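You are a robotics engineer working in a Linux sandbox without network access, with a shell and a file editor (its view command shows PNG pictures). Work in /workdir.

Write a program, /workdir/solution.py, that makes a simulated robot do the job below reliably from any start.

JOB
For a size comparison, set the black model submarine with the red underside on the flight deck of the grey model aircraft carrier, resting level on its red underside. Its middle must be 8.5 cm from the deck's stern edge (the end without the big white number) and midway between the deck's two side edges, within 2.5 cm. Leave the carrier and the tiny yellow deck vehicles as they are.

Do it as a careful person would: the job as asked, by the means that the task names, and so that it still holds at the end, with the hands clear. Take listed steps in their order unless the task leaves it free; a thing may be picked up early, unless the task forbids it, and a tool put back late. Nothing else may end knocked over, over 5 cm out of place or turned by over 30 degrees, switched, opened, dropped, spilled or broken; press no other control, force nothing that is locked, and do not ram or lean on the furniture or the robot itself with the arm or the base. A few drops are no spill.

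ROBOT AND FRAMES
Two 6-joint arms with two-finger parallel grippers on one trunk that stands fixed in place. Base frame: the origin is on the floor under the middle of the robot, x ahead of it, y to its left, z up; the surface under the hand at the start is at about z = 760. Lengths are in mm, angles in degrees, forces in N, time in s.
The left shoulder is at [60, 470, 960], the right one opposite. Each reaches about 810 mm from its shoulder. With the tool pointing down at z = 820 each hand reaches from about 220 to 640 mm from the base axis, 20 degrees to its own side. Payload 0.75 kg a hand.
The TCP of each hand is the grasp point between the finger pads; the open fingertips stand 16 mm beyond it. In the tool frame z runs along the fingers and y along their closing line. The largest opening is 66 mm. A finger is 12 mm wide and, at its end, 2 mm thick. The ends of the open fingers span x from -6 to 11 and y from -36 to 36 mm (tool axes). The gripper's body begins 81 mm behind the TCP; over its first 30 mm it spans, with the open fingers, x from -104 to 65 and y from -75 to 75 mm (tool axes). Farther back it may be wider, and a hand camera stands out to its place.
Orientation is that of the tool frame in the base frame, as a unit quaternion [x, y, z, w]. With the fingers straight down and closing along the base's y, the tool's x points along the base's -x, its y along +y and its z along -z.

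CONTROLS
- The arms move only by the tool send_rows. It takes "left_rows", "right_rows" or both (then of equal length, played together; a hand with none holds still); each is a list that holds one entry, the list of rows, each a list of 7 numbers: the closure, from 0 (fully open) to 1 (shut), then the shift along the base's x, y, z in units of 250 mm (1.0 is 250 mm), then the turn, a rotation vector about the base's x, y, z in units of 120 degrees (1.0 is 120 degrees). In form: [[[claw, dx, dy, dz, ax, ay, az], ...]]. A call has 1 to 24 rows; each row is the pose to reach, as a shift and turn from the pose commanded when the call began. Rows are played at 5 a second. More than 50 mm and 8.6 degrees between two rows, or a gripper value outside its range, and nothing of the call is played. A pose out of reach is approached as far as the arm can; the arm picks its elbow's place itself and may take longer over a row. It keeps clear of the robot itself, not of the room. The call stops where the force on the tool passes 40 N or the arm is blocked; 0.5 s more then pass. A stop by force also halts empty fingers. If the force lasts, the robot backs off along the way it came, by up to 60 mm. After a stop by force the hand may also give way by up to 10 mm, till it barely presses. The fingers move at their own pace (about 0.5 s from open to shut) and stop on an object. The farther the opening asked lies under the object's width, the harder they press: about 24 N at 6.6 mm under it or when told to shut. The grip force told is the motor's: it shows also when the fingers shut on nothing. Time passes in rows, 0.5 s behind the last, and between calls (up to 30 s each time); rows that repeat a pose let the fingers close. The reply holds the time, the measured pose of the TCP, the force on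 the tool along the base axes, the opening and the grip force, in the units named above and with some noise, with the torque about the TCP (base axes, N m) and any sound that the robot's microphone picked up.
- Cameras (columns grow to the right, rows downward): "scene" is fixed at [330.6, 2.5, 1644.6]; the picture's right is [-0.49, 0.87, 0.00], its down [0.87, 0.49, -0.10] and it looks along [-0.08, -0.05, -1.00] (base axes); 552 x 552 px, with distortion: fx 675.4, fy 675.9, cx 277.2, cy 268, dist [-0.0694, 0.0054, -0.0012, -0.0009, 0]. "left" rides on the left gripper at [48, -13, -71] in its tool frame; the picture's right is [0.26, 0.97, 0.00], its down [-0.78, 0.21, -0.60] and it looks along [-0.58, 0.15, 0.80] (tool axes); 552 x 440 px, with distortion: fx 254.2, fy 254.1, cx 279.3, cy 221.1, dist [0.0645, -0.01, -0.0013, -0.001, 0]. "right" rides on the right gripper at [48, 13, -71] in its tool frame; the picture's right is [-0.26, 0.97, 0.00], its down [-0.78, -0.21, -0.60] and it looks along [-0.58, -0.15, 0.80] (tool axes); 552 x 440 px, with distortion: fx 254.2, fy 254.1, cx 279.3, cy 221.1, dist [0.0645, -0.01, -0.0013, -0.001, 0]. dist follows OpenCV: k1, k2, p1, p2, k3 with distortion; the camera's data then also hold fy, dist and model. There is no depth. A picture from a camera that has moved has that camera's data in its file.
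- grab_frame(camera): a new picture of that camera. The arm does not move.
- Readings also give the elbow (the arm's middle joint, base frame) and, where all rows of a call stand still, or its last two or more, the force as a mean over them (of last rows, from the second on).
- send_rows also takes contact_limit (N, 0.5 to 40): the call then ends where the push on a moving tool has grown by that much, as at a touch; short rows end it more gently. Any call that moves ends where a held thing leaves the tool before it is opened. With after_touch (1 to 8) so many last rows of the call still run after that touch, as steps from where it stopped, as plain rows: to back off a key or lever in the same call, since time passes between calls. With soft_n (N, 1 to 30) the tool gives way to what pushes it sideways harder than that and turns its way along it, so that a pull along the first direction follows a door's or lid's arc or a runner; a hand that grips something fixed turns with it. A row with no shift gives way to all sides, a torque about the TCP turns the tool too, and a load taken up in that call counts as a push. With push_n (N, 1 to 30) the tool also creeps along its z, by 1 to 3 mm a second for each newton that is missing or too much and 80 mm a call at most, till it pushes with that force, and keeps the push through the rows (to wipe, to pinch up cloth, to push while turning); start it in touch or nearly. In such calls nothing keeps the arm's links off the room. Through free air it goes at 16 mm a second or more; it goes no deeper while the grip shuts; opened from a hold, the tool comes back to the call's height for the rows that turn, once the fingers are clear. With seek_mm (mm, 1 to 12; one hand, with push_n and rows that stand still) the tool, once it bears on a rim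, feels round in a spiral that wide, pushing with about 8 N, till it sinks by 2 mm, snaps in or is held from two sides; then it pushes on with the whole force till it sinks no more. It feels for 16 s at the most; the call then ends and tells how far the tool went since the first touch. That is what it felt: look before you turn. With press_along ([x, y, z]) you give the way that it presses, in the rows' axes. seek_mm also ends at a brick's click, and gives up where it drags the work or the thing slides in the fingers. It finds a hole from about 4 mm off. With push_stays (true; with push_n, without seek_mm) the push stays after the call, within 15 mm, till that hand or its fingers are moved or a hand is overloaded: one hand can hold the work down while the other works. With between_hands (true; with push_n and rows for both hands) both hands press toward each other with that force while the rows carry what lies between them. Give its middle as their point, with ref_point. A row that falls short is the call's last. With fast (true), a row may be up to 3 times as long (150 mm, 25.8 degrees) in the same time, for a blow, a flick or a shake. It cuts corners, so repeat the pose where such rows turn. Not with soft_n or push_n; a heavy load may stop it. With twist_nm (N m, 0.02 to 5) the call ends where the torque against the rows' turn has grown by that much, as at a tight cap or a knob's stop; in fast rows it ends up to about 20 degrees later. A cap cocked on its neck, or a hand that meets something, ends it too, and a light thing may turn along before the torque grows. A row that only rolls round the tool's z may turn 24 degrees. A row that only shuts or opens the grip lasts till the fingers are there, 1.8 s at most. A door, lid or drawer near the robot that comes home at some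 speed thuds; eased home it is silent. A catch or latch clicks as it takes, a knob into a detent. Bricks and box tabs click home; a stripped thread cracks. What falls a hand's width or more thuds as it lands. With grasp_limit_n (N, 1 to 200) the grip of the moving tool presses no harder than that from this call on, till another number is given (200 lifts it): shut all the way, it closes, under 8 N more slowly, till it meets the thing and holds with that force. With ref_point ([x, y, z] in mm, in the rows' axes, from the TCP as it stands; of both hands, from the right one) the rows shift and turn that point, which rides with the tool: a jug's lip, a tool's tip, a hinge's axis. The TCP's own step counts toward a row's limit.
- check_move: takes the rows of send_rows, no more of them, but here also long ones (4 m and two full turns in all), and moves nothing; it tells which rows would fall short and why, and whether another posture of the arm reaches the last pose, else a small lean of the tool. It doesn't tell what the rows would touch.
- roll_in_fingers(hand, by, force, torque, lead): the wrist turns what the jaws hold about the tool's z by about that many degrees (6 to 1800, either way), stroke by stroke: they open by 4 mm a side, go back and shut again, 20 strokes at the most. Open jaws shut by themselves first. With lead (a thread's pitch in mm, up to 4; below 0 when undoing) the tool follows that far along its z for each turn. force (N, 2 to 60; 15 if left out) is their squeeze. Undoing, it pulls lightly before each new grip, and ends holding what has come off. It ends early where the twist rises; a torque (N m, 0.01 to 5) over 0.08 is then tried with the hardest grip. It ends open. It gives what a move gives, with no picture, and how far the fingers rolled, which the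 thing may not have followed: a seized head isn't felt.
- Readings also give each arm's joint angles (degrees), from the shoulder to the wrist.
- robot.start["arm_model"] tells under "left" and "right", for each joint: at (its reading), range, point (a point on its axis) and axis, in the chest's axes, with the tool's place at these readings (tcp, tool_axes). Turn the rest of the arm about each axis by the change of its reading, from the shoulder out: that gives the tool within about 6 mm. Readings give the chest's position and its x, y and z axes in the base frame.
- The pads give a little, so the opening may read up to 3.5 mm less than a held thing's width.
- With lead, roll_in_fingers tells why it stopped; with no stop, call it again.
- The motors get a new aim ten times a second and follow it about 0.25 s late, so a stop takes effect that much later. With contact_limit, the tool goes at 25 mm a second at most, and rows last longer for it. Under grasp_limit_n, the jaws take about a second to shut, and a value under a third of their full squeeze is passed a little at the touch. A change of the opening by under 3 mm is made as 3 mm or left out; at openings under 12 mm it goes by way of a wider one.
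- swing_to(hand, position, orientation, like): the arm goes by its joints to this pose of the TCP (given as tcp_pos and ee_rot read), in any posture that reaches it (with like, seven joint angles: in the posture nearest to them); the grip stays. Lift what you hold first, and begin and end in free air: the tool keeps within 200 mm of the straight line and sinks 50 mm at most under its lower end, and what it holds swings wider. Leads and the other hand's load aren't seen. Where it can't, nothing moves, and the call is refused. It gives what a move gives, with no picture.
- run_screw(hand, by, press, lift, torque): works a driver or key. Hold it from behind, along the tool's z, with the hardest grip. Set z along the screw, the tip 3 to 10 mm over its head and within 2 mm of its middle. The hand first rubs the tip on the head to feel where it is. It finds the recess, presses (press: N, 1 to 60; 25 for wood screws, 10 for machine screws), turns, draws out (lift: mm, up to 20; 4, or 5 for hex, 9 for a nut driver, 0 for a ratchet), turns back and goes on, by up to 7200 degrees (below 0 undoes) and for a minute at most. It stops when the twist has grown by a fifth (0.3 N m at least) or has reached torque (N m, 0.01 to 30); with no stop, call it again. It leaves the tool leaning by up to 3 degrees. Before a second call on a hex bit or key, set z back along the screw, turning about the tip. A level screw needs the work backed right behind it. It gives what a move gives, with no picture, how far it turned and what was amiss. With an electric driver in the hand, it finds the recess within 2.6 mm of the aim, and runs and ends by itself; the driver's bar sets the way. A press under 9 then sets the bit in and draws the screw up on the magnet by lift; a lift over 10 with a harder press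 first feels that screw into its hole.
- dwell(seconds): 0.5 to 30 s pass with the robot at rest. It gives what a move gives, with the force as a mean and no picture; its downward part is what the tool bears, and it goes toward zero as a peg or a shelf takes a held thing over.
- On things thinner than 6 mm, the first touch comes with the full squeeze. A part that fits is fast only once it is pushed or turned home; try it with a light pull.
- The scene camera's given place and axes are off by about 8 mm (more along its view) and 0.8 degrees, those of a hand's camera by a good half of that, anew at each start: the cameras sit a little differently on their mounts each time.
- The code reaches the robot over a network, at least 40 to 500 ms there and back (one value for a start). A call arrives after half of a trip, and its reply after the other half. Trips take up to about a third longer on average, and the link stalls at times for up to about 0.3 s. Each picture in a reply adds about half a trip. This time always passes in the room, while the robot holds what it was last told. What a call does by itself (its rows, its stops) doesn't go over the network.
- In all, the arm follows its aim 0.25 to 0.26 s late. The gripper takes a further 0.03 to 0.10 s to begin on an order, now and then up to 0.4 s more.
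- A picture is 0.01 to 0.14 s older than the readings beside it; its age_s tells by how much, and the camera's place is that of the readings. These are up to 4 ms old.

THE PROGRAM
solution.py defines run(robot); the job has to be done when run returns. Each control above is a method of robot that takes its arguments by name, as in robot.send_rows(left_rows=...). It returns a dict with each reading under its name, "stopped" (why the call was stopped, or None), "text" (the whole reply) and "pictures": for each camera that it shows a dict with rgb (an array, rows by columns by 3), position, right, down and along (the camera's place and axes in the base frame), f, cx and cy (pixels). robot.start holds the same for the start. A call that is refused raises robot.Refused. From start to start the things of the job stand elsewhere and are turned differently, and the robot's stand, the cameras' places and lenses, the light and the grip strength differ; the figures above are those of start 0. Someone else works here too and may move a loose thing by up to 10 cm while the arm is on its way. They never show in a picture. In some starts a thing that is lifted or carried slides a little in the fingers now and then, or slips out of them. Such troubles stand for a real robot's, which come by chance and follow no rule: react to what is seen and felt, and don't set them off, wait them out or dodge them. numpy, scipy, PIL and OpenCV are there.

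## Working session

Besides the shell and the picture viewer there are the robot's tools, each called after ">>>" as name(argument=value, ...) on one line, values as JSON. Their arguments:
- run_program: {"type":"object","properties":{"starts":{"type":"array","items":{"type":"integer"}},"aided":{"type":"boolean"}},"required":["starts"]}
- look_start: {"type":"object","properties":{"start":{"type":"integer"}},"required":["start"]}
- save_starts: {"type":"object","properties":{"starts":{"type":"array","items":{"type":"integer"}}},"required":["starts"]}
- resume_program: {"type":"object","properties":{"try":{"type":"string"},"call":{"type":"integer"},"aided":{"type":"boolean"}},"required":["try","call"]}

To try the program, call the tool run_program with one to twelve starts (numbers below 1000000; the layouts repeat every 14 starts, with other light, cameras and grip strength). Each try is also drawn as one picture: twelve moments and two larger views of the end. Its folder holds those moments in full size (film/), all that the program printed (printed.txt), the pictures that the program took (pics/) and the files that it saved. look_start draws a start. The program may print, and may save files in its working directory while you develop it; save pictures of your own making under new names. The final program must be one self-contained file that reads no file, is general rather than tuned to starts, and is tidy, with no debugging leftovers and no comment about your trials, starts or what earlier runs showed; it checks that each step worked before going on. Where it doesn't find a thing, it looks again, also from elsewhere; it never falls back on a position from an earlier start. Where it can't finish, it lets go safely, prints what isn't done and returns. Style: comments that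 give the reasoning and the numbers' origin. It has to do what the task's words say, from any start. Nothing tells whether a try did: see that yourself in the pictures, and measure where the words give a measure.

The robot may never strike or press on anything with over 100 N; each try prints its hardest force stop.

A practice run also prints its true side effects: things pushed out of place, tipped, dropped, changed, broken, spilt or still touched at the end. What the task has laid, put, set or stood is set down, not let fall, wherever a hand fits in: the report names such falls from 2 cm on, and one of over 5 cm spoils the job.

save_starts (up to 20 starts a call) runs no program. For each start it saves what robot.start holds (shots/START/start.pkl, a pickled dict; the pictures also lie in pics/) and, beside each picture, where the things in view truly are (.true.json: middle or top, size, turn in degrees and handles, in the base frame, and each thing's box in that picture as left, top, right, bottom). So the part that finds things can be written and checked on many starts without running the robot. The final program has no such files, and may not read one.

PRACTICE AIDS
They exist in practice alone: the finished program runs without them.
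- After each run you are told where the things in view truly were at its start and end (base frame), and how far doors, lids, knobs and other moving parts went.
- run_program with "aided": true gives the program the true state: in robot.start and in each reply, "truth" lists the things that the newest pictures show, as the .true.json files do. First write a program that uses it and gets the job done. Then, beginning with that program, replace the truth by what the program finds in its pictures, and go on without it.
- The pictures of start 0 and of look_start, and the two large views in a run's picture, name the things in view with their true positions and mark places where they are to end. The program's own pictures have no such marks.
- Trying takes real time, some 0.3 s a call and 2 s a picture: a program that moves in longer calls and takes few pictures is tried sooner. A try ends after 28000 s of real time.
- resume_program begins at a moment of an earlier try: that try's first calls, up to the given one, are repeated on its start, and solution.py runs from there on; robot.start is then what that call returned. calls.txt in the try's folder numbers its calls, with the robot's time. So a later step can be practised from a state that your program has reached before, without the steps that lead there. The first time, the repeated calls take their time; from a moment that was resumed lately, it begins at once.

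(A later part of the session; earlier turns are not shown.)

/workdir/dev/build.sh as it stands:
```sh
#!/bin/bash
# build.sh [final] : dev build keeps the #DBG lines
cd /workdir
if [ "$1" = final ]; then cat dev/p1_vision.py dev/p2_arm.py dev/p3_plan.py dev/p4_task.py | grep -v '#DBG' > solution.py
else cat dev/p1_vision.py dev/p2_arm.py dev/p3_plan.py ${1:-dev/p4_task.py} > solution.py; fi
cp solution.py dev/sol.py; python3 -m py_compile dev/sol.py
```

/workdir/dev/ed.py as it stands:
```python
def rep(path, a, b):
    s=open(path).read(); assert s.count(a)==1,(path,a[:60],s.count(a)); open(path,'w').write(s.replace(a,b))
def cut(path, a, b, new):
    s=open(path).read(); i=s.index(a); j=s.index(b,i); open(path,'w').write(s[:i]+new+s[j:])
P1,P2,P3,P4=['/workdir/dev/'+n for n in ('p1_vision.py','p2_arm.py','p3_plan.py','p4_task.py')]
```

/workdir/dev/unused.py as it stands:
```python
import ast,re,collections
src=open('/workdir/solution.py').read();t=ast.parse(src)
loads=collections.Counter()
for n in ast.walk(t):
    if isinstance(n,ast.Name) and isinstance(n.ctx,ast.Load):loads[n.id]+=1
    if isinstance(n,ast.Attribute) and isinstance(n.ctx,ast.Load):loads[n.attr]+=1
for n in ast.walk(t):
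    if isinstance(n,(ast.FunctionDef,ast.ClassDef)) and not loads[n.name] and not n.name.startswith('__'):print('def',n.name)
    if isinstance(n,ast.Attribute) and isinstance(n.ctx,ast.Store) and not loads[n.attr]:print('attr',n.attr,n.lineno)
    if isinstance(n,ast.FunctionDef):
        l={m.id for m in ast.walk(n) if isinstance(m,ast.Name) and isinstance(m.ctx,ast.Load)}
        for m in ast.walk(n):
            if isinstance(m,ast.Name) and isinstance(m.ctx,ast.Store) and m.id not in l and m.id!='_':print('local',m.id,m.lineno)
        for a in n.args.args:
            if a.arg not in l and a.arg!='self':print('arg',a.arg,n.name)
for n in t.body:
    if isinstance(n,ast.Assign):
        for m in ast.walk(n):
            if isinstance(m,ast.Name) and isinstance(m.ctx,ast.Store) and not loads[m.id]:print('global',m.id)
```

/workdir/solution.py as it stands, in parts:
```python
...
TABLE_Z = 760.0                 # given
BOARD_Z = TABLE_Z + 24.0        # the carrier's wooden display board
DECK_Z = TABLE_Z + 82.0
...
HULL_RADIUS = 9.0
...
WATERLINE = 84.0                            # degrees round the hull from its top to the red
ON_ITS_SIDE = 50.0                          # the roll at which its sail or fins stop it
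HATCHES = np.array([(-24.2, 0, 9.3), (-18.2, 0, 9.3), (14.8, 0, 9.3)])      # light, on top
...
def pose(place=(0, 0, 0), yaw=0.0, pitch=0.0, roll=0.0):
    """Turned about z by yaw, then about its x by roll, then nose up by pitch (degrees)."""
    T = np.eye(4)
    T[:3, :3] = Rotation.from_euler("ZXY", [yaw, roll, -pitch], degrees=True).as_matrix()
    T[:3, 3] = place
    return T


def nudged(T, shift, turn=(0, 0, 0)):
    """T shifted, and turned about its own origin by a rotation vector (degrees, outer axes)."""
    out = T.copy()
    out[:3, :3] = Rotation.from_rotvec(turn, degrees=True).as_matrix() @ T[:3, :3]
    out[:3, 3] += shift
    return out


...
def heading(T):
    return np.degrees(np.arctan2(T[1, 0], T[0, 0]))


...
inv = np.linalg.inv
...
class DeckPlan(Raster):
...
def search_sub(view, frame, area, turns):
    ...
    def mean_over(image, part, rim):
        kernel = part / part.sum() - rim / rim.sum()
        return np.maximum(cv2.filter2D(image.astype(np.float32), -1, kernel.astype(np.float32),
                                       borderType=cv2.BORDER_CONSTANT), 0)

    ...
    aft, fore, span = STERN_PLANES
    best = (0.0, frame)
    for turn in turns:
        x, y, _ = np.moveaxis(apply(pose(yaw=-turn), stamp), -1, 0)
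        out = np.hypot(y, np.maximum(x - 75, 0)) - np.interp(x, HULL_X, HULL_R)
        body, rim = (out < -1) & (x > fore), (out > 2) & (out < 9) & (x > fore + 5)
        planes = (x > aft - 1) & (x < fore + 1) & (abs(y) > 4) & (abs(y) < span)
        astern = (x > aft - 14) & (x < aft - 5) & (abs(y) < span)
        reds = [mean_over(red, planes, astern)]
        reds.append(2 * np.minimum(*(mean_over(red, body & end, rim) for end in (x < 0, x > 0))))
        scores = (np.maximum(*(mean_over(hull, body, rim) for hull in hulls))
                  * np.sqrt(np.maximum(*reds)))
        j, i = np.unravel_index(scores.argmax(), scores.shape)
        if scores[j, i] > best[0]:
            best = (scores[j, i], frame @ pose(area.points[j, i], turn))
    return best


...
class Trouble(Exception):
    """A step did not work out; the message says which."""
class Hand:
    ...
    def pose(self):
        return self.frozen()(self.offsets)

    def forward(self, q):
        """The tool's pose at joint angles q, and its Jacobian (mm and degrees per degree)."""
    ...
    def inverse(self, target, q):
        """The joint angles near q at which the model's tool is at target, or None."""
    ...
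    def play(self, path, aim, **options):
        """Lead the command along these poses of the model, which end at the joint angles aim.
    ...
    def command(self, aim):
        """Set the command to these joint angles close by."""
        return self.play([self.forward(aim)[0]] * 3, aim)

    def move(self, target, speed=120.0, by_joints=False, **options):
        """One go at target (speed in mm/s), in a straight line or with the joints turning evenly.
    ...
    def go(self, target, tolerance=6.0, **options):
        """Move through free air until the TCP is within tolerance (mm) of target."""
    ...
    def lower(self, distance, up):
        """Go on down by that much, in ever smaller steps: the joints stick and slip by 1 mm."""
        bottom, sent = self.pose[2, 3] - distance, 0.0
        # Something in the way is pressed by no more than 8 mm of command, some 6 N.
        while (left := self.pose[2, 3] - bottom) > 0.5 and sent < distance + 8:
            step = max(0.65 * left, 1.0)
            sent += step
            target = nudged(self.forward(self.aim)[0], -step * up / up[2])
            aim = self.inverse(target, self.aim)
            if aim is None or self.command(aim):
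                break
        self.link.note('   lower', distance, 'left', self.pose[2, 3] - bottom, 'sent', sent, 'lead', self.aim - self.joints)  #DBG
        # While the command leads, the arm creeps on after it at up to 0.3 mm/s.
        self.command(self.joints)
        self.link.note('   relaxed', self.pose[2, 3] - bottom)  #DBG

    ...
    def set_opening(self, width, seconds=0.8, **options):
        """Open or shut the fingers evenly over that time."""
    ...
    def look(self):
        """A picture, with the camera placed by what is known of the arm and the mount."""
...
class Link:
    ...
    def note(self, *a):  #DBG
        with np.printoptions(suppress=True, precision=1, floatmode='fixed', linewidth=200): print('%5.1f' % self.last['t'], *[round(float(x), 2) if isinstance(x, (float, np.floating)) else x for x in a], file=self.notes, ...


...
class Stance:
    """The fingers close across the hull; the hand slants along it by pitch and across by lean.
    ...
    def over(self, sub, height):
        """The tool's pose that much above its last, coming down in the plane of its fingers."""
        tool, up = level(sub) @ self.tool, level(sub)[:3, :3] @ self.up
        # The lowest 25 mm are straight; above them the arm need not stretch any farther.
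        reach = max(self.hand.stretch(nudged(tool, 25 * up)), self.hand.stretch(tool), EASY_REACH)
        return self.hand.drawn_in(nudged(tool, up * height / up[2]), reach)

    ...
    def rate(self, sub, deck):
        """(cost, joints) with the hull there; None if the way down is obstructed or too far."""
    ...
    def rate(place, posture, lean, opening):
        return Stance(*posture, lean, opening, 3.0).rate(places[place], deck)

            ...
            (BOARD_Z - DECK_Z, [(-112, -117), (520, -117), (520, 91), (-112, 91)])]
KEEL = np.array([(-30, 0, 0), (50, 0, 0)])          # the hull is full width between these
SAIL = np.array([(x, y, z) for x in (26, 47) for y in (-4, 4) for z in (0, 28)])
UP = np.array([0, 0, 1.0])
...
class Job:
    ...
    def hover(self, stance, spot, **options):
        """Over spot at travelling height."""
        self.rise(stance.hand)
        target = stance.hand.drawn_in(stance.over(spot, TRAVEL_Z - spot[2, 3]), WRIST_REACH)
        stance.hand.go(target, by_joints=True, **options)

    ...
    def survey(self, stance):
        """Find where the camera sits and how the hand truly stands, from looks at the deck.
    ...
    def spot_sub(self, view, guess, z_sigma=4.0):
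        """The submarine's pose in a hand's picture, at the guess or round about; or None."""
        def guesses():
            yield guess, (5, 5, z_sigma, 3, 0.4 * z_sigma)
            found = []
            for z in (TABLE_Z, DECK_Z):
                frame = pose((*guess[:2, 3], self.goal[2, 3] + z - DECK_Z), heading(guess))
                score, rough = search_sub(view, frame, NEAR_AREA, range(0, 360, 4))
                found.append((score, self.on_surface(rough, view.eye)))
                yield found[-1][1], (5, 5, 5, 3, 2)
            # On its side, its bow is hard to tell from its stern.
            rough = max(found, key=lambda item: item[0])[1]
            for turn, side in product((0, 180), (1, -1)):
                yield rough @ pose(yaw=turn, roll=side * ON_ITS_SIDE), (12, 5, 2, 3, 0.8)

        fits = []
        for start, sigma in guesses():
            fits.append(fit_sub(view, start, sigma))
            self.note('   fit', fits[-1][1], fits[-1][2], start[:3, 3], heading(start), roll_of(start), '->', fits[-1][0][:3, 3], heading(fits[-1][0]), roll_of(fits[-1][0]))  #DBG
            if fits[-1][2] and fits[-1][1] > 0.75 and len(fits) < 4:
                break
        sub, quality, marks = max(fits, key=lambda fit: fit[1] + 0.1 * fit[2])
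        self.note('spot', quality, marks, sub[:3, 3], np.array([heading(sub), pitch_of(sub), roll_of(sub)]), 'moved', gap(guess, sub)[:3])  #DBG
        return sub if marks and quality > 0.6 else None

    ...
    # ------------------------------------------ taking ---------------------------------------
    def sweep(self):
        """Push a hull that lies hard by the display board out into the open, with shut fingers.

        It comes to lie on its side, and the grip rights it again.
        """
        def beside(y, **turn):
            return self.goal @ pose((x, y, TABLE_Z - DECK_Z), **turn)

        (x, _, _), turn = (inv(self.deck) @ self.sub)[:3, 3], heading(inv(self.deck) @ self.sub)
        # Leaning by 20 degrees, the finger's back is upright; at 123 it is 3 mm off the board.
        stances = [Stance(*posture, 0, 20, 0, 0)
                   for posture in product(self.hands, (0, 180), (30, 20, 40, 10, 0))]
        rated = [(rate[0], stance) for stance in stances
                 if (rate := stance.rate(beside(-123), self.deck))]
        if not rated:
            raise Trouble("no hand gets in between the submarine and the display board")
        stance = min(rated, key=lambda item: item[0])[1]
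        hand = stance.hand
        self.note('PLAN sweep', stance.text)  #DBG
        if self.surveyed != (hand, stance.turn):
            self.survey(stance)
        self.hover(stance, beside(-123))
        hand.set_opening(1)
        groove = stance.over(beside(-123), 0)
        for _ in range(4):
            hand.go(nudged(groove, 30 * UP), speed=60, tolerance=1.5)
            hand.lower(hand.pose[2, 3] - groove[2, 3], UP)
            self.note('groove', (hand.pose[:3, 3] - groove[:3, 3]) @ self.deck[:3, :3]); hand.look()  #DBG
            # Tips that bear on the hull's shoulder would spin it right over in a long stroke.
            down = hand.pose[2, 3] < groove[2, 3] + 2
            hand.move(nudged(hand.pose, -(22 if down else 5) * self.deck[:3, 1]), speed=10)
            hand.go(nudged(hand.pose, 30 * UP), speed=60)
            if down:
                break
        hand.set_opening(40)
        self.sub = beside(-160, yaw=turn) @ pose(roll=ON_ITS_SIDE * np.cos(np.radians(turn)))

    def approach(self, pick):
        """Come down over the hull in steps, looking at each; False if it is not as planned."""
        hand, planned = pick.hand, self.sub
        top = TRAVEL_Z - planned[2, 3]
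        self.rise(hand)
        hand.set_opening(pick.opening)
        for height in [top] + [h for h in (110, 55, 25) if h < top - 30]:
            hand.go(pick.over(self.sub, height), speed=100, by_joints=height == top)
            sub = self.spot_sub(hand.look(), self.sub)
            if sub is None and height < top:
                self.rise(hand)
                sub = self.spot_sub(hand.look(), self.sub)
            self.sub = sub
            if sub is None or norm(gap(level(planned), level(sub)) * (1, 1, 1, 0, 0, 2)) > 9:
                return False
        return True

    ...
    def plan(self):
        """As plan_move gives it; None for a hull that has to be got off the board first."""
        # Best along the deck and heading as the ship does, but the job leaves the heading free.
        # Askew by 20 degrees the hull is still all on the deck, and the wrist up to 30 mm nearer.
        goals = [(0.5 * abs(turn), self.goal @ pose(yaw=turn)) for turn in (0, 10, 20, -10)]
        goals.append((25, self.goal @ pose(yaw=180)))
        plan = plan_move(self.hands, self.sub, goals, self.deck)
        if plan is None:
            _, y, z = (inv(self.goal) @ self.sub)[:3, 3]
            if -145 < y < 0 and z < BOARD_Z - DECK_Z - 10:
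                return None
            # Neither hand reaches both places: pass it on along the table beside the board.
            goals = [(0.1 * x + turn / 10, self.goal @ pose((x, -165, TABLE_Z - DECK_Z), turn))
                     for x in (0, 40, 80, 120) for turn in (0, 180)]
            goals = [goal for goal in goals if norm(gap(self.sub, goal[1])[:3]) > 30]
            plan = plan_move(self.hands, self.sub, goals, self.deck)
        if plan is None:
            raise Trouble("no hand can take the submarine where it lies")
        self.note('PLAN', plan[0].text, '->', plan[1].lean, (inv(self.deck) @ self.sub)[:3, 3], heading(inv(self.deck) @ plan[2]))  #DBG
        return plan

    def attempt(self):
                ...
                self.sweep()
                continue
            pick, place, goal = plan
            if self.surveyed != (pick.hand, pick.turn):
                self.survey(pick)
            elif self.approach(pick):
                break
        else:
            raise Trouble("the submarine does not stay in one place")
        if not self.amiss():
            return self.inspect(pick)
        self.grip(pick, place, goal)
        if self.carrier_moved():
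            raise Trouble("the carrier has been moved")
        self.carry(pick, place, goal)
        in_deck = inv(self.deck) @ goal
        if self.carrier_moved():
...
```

```bash
cd /workdir/dev; cat > e22.py <<'EOF'
from ed import *
rep(P1, "# the roll at which its sail or fins stop it", "# the roll at which a stern plane stops it")
rep(P1, "        reds = [mean_over(red, planes, astern)]\n        reds.append(2 * np.minimum(*(mean_over(red, body & end, rim) for end in (x < 0, x > 0))))\n        scores = (np.maximum(*(mean_over(hull, body, rim) for hull in hulls))\n                  * np.sqrt(np.maximum(*reds)))\n",
 "        flank = np.minimum(*(mean_over(red, body & end, rim) for end in (x < 0, x > 0)))\n        scores = (np.maximum(*(mean_over(hull, body, rim) for hull in hulls))\n                  * np.sqrt(np.maximum(mean_over(red, planes, astern), 2 * flank)))\n")
rep(P4, "KEEL = np.array(", """# Deck frame y: shut fingertips at GROOVE are 3 mm off the board's starboard edge; beyond
# OPEN_TABLE, open fingers fit between the board and a hull.
GROOVE, OPEN_TABLE = -123.0, -145.0
KEEL = np.array(""")
cut(P4, "    def sweep(self):", "    def approach(self", '''    def sweep(self):
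        """Push a hull that lies hard by the display board out into the open, with shut fingers.

        It may roll onto its side; the grip rights it again.
        """
        def beside(y, yaw=0.0):
            return self.goal @ pose((lying[0, 3], y, TABLE_Z - DECK_Z), yaw)

        lying = inv(self.deck) @ self.sub
        # Leaning by 20 degrees, the finger's back is upright and slides down past the board.
        stances = [Stance(*posture, 0, 20, 0, 0)
                   for posture in product(self.hands, (0, 180), (30, 20, 40, 10, 0))]
        rated = [(rate[0], stance) for stance in stances
                 if (rate := stance.rate(beside(GROOVE), self.deck))]
        if not rated:
            raise Trouble("no hand gets in between the submarine and the display board")
        stance = min(rated, key=lambda item: item[0])[1]
        hand = stance.hand
        self.note('PLAN sweep', stance.text)  #DBG
        if self.surveyed != (hand, stance.turn):
            self.survey(stance)
        self.hover(stance, beside(GROOVE))
        hand.set_opening(1)
        groove = stance.over(beside(GROOVE), 0)
        for _ in range(4):
            hand.go(nudged(groove, 30 * UP), speed=60, tolerance=1.5)
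            hand.lower(hand.pose[2, 3] - groove[2, 3], UP)
            self.note('groove', (hand.pose[:3, 3] - groove[:3, 3]) @ self.deck[:3, :3]); hand.look()  #DBG
            # Tips that bear on the hull's shoulder would spin it right over in a long stroke.
            down = hand.pose[2, 3] < groove[2, 3] + 2
            stroke = OPEN_TABLE - GROOVE if down else -5
            hand.move(nudged(hand.pose, stroke * self.deck[:3, 1]), speed=10)
            hand.go(nudged(hand.pose, 30 * UP), speed=60)
            if down:
                break
        hand.set_opening(40)
        # Where to look for it: the finger's back meets the hull about 15 mm from its axis.
        roll = ON_ITS_SIDE * lying[0, 0]
        self.sub = beside(OPEN_TABLE - 15, heading(lying)) @ pose(roll=roll)

''')
rep(P4, "            if -145 < y < 0 and z < BOARD_Z - DECK_Z - 10:", "            if OPEN_TABLE < y < 0 and z < BOARD_Z - DECK_Z - HULL_RADIUS:")
rep(P4, 'raise Trouble("the submarine does not stay in one place")', 'raise Trouble("the submarine is not seen twice in the same place")')
rep(P4, """            if fits[-1][2] and fits[-1][1] > 0.75 and len(fits) < 4:
                break
""", """            # The four guesses on its side, which come last, are all heard.
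            if fits[-1][2] and fits[-1][1] > 0.75 and len(fits) < 4:
                break
""")
EOF
python3 e22.py; cd ..; dev/build.sh final; awk 'length>99' solution.py; python3 dev/unused.py; grep -n "DBG\|note(\|pickle\|open(\|truth" solution.py; wc -l solution.py; python3 -m pyflakes solution.py 2>&1 | head; grep -n "#" solution.py | cut -c1-140
```

```text
def run
1505 solution.py
python3.13: No module named pyflakes
16:# ---------------------------------------------------------------------------------------------
17:# Shapes, in mm, measured on the models from rectified pictures.
18:# ---------------------------------------------------------------------------------------------
19:TABLE_Z = 760.0                 # given
20:BOARD_Z = TABLE_Z + 24.0        # the carrier's wooden display board
23:# Deck frame: x to the bow, y to port, z up.  Its origin is the spot that the job names: 85 mm
24:# from the stern edge and midway between the side edges (which lie 51 mm to either side there).
28:DECK_PAINT = [  # (width, middle line) of each white or yellow mark
40:ISLAND = ((95, -75, 0), (160, -22, 86))     # box round the tower, masts included
42:# Submarine frame: x to its bow, z through the sail, the origin in the middle of the hull's axis.
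46:STERN_PLANES = (-63.1, -57.0, 11.9)         # red: aft edge, fore edge, half span
47:WATERLINE = 84.0                            # degrees round the hull from its top to the red
48:ON_ITS_SIDE = 50.0                          # the roll at which a stern plane stops it
49:HATCHES = np.array([(-24.2, 0, 9.3), (-18.2, 0, 9.3), (14.8, 0, 9.3)])      # light, on top
51:# Tool frame: corners of the fingertip on the +y side, with y counted from its gripping face.
58:# ---------------------------------------------------------------------------------------------
59:# Geometry.  A pose is a 4 x 4 matrix.
60:# ---------------------------------------------------------------------------------------------
133:# ---------------------------------------------------------------------------------------------
134:# Pictures
135:# ---------------------------------------------------------------------------------------------
155:        # Far outside the picture the distortion polynomial would fold points back into it.
214:    for reach in (3, 2, 2):         # pixels
219:        # All that is far brighter than the inside is levelled, or a line on the deck just
220:        # beside the edge would pass for it.
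232:            # A Cauchy loss on the edges alone: strays count little, the prior stays quadratic.
240:# ------------------------------------------- the deck ----------------------------------------
258:        # Zero on average, so that a surface that is bright all over scores nothing.
262:AFT_DECK = DeckPlan(220, 1.0)       # as much as a hand's camera sees
270:    red = np.ascontiguousarray(colours[..., 0])     # white and yellow both stand out in red
271:    size = int(9 / step) | 1                        # wider than any mark
304:        # Fingers, arms and the submarine are much darker than the deck; so is the floor astern.
313:        # How the model's brightness along each ray changes as the deck moves in space.
318:        # Blurred samples are not independent: about 4 pi sigma^2 of them count as one.
338:    # The deck's height is known better than its distance from the camera.
352:# ----------------------------------------- the fingers ---------------------------------------
365:    sigma = np.full(3, 6.0)         # a little over the stated error
371:# ---------------------------------------- the submarine --------------------------------------
395:    # Against wood the hull is told by its lack of colour, against the grey deck by its darkness.
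442:    # On each cross section, the two points where the line of sight grazes the hull.
479:    # Glints run along the hull, so only what is short that way counts: a hatch is 3 mm wide.
517:    # In shadow, wood and deck are as dark as the hull, but they keep their yellow or blue tint.
522:    # Seen from over 35 degrees off its top, the red shows as a strip of 2 mm and more.
526:    # Hull and shadow together pass for a nearer hull, so also search with the distance held.
538:        # Hatches far round to one side, with no red on the other, tell of an outline gone astray.
545:# ---------------------------------------------------------------------------------------------
546:# The arm
547:# ---------------------------------------------------------------------------------------------
549:JOINTS = [0, 1, 3, 4, 5, 6]     # the third of the seven readings belongs to no joint
550:# Friction, as command minus reading in degrees: a moving joint trails by PLAY, which at the
551:# shoulder makes 25 mm of height after a reversal; a joint at rest sticks up to STICTION.
554:# Likely errors of the joint readings (degrees): most of the stated 2 to 6 arise in the wrist.
556:WRIST = 200.0                   # from the TCP back to the wrist's centre
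557:# From the shoulder to the wrist.  At 606 the elbow is straight; the nearer to that, the more the
558:# joints' friction reads as a force on the tool, until it trips the 40 N stop.
584:        self.mount = self.stated_mount  # the camera's pose in the tool frame
585:        self.offsets = np.zeros(6)      # true joint angles minus their readings
586:        self.aim = self.joints          # the joints' command, as far as it can be followed
690:        self.aim = self.joints + (0 if stopped else lead)   # a stop puts it where the tool is
708:        # Four fifths only for small turns: the next go makes up for falling short.
712:        # The first row takes up the play, so that the joints then set off together.
716:        # Rows last 0.2 s and may differ by 50 mm and 8.6 degrees.
723:        return self.play(path + [end, end], last, **options)    # two more rows to settle
738:                # On a stretched arm friction alone can read 40 N, so one more slow go is fair.
750:        # Something in the way is pressed by no more than 8 mm of command, some 6 N.
758:        # While the command leads, the arm creeps on after it at up to 0.3 mm/s.
773:            # From the command, not the readings, or the other joints would creep on at each go.
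811:        self.link.last = self.link.robot.dwell(seconds=0.5)     # the arm creeps on after a move
828:# ---------------------------------------------------------------------------------------------
829:# Choosing a grasp
830:# ---------------------------------------------------------------------------------------------
831:# What the gripper has to keep off, as boxes in the deck frame.
833:    ((-114, -119, -90), (522, 93, BOARD_Z - DECK_Z)),       # display board, plus 1.5 mm
834:    ((-88, -58, -90), (35, 55, 0)),                         # hull and deck: aft,
835:    ((35, -86, -90), (330, 90, 0)),                         # amidships,
836:    ((330, -62, -90), (478, 25, 0)),                        # bow
837:    ((-8, -58, 0), (8, -43, 12)),                           # gun mount on the starboard edge
838:    ((305, -82, 0), (330, -62, 45)),                        # radar mast
839:    ((160, -10, 0), (275, 25, 22)),                         # the yellow vehicles
841:TRAVEL_Z = DECK_Z + 125.0       # the tips pass the island's masts by 20 mm and more
842:# The tip's lowest corner; felt on the table, it reaches 1.8 mm farther than it looks.
844:RELEASE = 30.0                  # the opening that leaves 6 mm to either side of the hull
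851:        # Each end is (x0, x1, y0, y1, z); both sides of the tool are filled.
857:    return np.array(block((-2, 8, w, w + 2, TIP[2]), (-28, 24, w, w + 28, -56), 19)     # fingers
858:                    + block((-33, 18, 0, 77, -80), (-33, 18, 0, 77, -108), 3)           # rail
859:                    + block((35, 63, 0, 24, -70), (35, 63, 0, 24, -95), 2)              # camera
860:                    + block((-104, -62, 0, 23, -95), (-118, -62, 0, 23, -135), 3)       # bracket
861:                    + block((-38, 38, 0, 38, -125), (-38, 38, 0, 38, -235), 4))         # wrist
912:        # The lowest 25 mm are straight; above them the arm need not stretch any farther.
935:        # A nearly straight elbow or wrist is twitchy.
955:        # A depth of 3 is three times its error; the hull's fins let it roll by 25 degrees.
957:            # Where the lower tip wants a shallower grip than is safe, the hull drops a little.
971:            # A long turn of a joint swings the load about.
982:    # The hand is below the first pose already, so a gap as tight as there will do elsewhere too.
1003:        # Here the hull still lies along the ship, so that its ends keep off the board.
1023:# ---------------------------------------------------------------------------------------------
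1024:# The job
1025:# ---------------------------------------------------------------------------------------------
1026:PARKING = [(300, 560, 1080), (130, 620, 1130)]      # for the left hand; the right one mirrors it
1029:NEAR_AREA = Raster(-210, 210, -160, 160, 1.5)       # round a submarine moved by up to 100 mm
1030:SURFACES = [(0.0, DECK_OUTLINE),                    # (height, outline) in the deck frame
1032:# Deck frame y: shut fingertips at GROOVE are 3 mm off the board's starboard edge; beyond
1033:# OPEN_TABLE, open fingers fit between the board and a hull.
1035:KEEL = np.array([(-30, 0, 0), (50, 0, 0)])          # the hull is full width between these
1038:ROLL_PER_MM = 6.0       # a finger that pushes the hull rolls it: 6.4 degrees, less its slip
1039:# Under 8 N the fingers close slowly and do not kick the hull.  It is thin plastic, which the full
1040:# squeeze of some 30 N can crush, and it weighs well under 1 N.
1042:# The job allows 25 mm and asks for "level"; these leave room for the errors of measuring.
1050:        self.deck = self.sub = None     # poses, as last seen
1051:        self.scene_deck = None          # the deck's pose by the scene camera
1052:        self.surveyed = None            # the hand and turn that deck and sub were measured with
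1053:        self.held = None                # the submarine's pose in the tool frame
1054:        self.taken = None               # the stance and the place that it was lifted from
1055:        self.landings = 0               # how often it was set down on the deck
1081:    # ------------------------------------------ looking --------------------------------------
1085:        best = 0.12                     # bare wood and deck score less
1121:        # The paint to be seen lies aft, or amidships for an arm that is far from the stern.
1127:            ray = camera[:3, :3] @ unit(np.array([0, -0.2, 1]))     # just above the fingertips
1151:            if height < top:        # the closest look counts most, so take it as when setting down
1173:        # Beyond all errors together, it is the carrier that has moved, and not the submarine.
1187:            # On its side, its bow is hard to tell from its stern.
1195:            # The four guesses on its side, which come last, are all heard.
1228:    # ------------------------------------------ taking ---------------------------------------
1238:        # Leaning by 20 degrees, the finger's back is upright and slides down past the board.
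1255:            # Tips that bear on the hull's shoulder would spin it right over in a long stroke.
1263:        # Where to look for it: the finger's back meets the hull about 15 mm from its axis.
1291:        # A leaning tip may meet the table a little early, so a shallower grip will do in the end.
1320:            # A gripped hull marks the fingers' middle more exactly than their edges did.
1324:            # A few degrees can be made good by leaning the hand when the hull is set down.
1340:        # The changing background alone moves the fit by up to 1 mm and 2 degrees.
1344:    # ------------------------------------------ putting --------------------------------------
1349:        if route is None:       # a wide turn, say: that is safe only above the island
1363:            # Leaning by over 17 degrees, the lower finger is a ramp for the hull as it opens.
1374:        # Stop just short of touching: pressed with as little as 1 N, the carrier is dragged.
1394:        # Its height is held fast, or the shadow beside the hull would pass for part of it.
1409:        # Each further go risks a knock, so a degree more of roll is let pass each time.
1430:    # ------------------------------------------ the whole ------------------------------------
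1433:        # Best along the deck and heading as the ship does, but the job leaves the heading free.
1434:        # Askew by 20 degrees the hull is still all on the deck, and the wrist up to 30 mm nearer.
1442:            # Neither hand reaches both places: pass it on along the table beside the board.
1496:        except (Trouble, robot.Refused, ValueError) as trouble:     # the last from a failed fit
```

```bash
cd /workdir/dev; cat > e23.py <<'EOF'
from ed import *
rep(P4, "# The four guesses on its side, which come last, are all heard.", "# A good fit ends the search, except among the last four, which look much alike.")
rep(P3, "# A depth of 3 is three times its error; the hull's fins let it roll by 25 degrees.", "# A depth of 3 is three times its error; 15 degrees of roll take a push of only 2.5 mm.")
rep(P2, '''        """Set the command to these joint angles close by."""
        return self.play([self.forward(aim)[0]] * 3, aim)
''', '''        """Set the command to these joint angles close by; returns why that failed, or None."""
        return "out of reach" if aim is None else self.play([self.forward(aim)[0]] * 3, aim)
''')
rep(P2, '''            aim = self.inverse(target, self.aim)
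            if aim is None or self.command(aim):
''', '''            if self.command(self.inverse(target, self.aim)):
''')
EOF
python3 e23.py; cd ..; dev/build.sh final; awk 'length>99' solution.py; python3 dev/unused.py; python3 -c "import solution"; rm -rf __pycache__; md5sum solution.py; mkdir -p dev/bak18; cp dev/p[1-4]_*.py solution.py dev/bak18/; sed -n '815,828p;1484,1504p' solution.py
```

```text
def run
bd77eed742d69b7d22e4724ae8ab2679  solution.py

class Link:
    """The robot and its newest readings."""

    def __init__(self, robot):
        self.robot, self.last = robot, robot.start

    def picture(self, camera):
        return View(self.robot.grab_frame(camera=camera)["pictures"][camera])



# ---------------------------------------------------------------------------------------------
# Choosing a grasp
def run(robot):
    job, amiss = Job(robot), None
    for _ in range(7):
        try:
            if job.sub is None:
                for hand in job.hands:
                    job.let_go(hand)
                job.held = job.taken = None
            job.attempt()
            if not (amiss := job.amiss()):
                break
        except (Trouble, robot.Refused, ValueError) as trouble:     # the last from a failed fit
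            amiss, job.sub = str(trouble), None
        print(f"Not yet done: {amiss}.")
    for hand in job.hands:
        try:
            job.let_go(hand)
            job.park(hand)
        except (Trouble, robot.Refused) as trouble:
            print(f"The {hand.side} hand is not parked: {trouble}.")
    print(f"Not done: {amiss}." if amiss else "Done: the submarine rests on the aft flight deck.")
```

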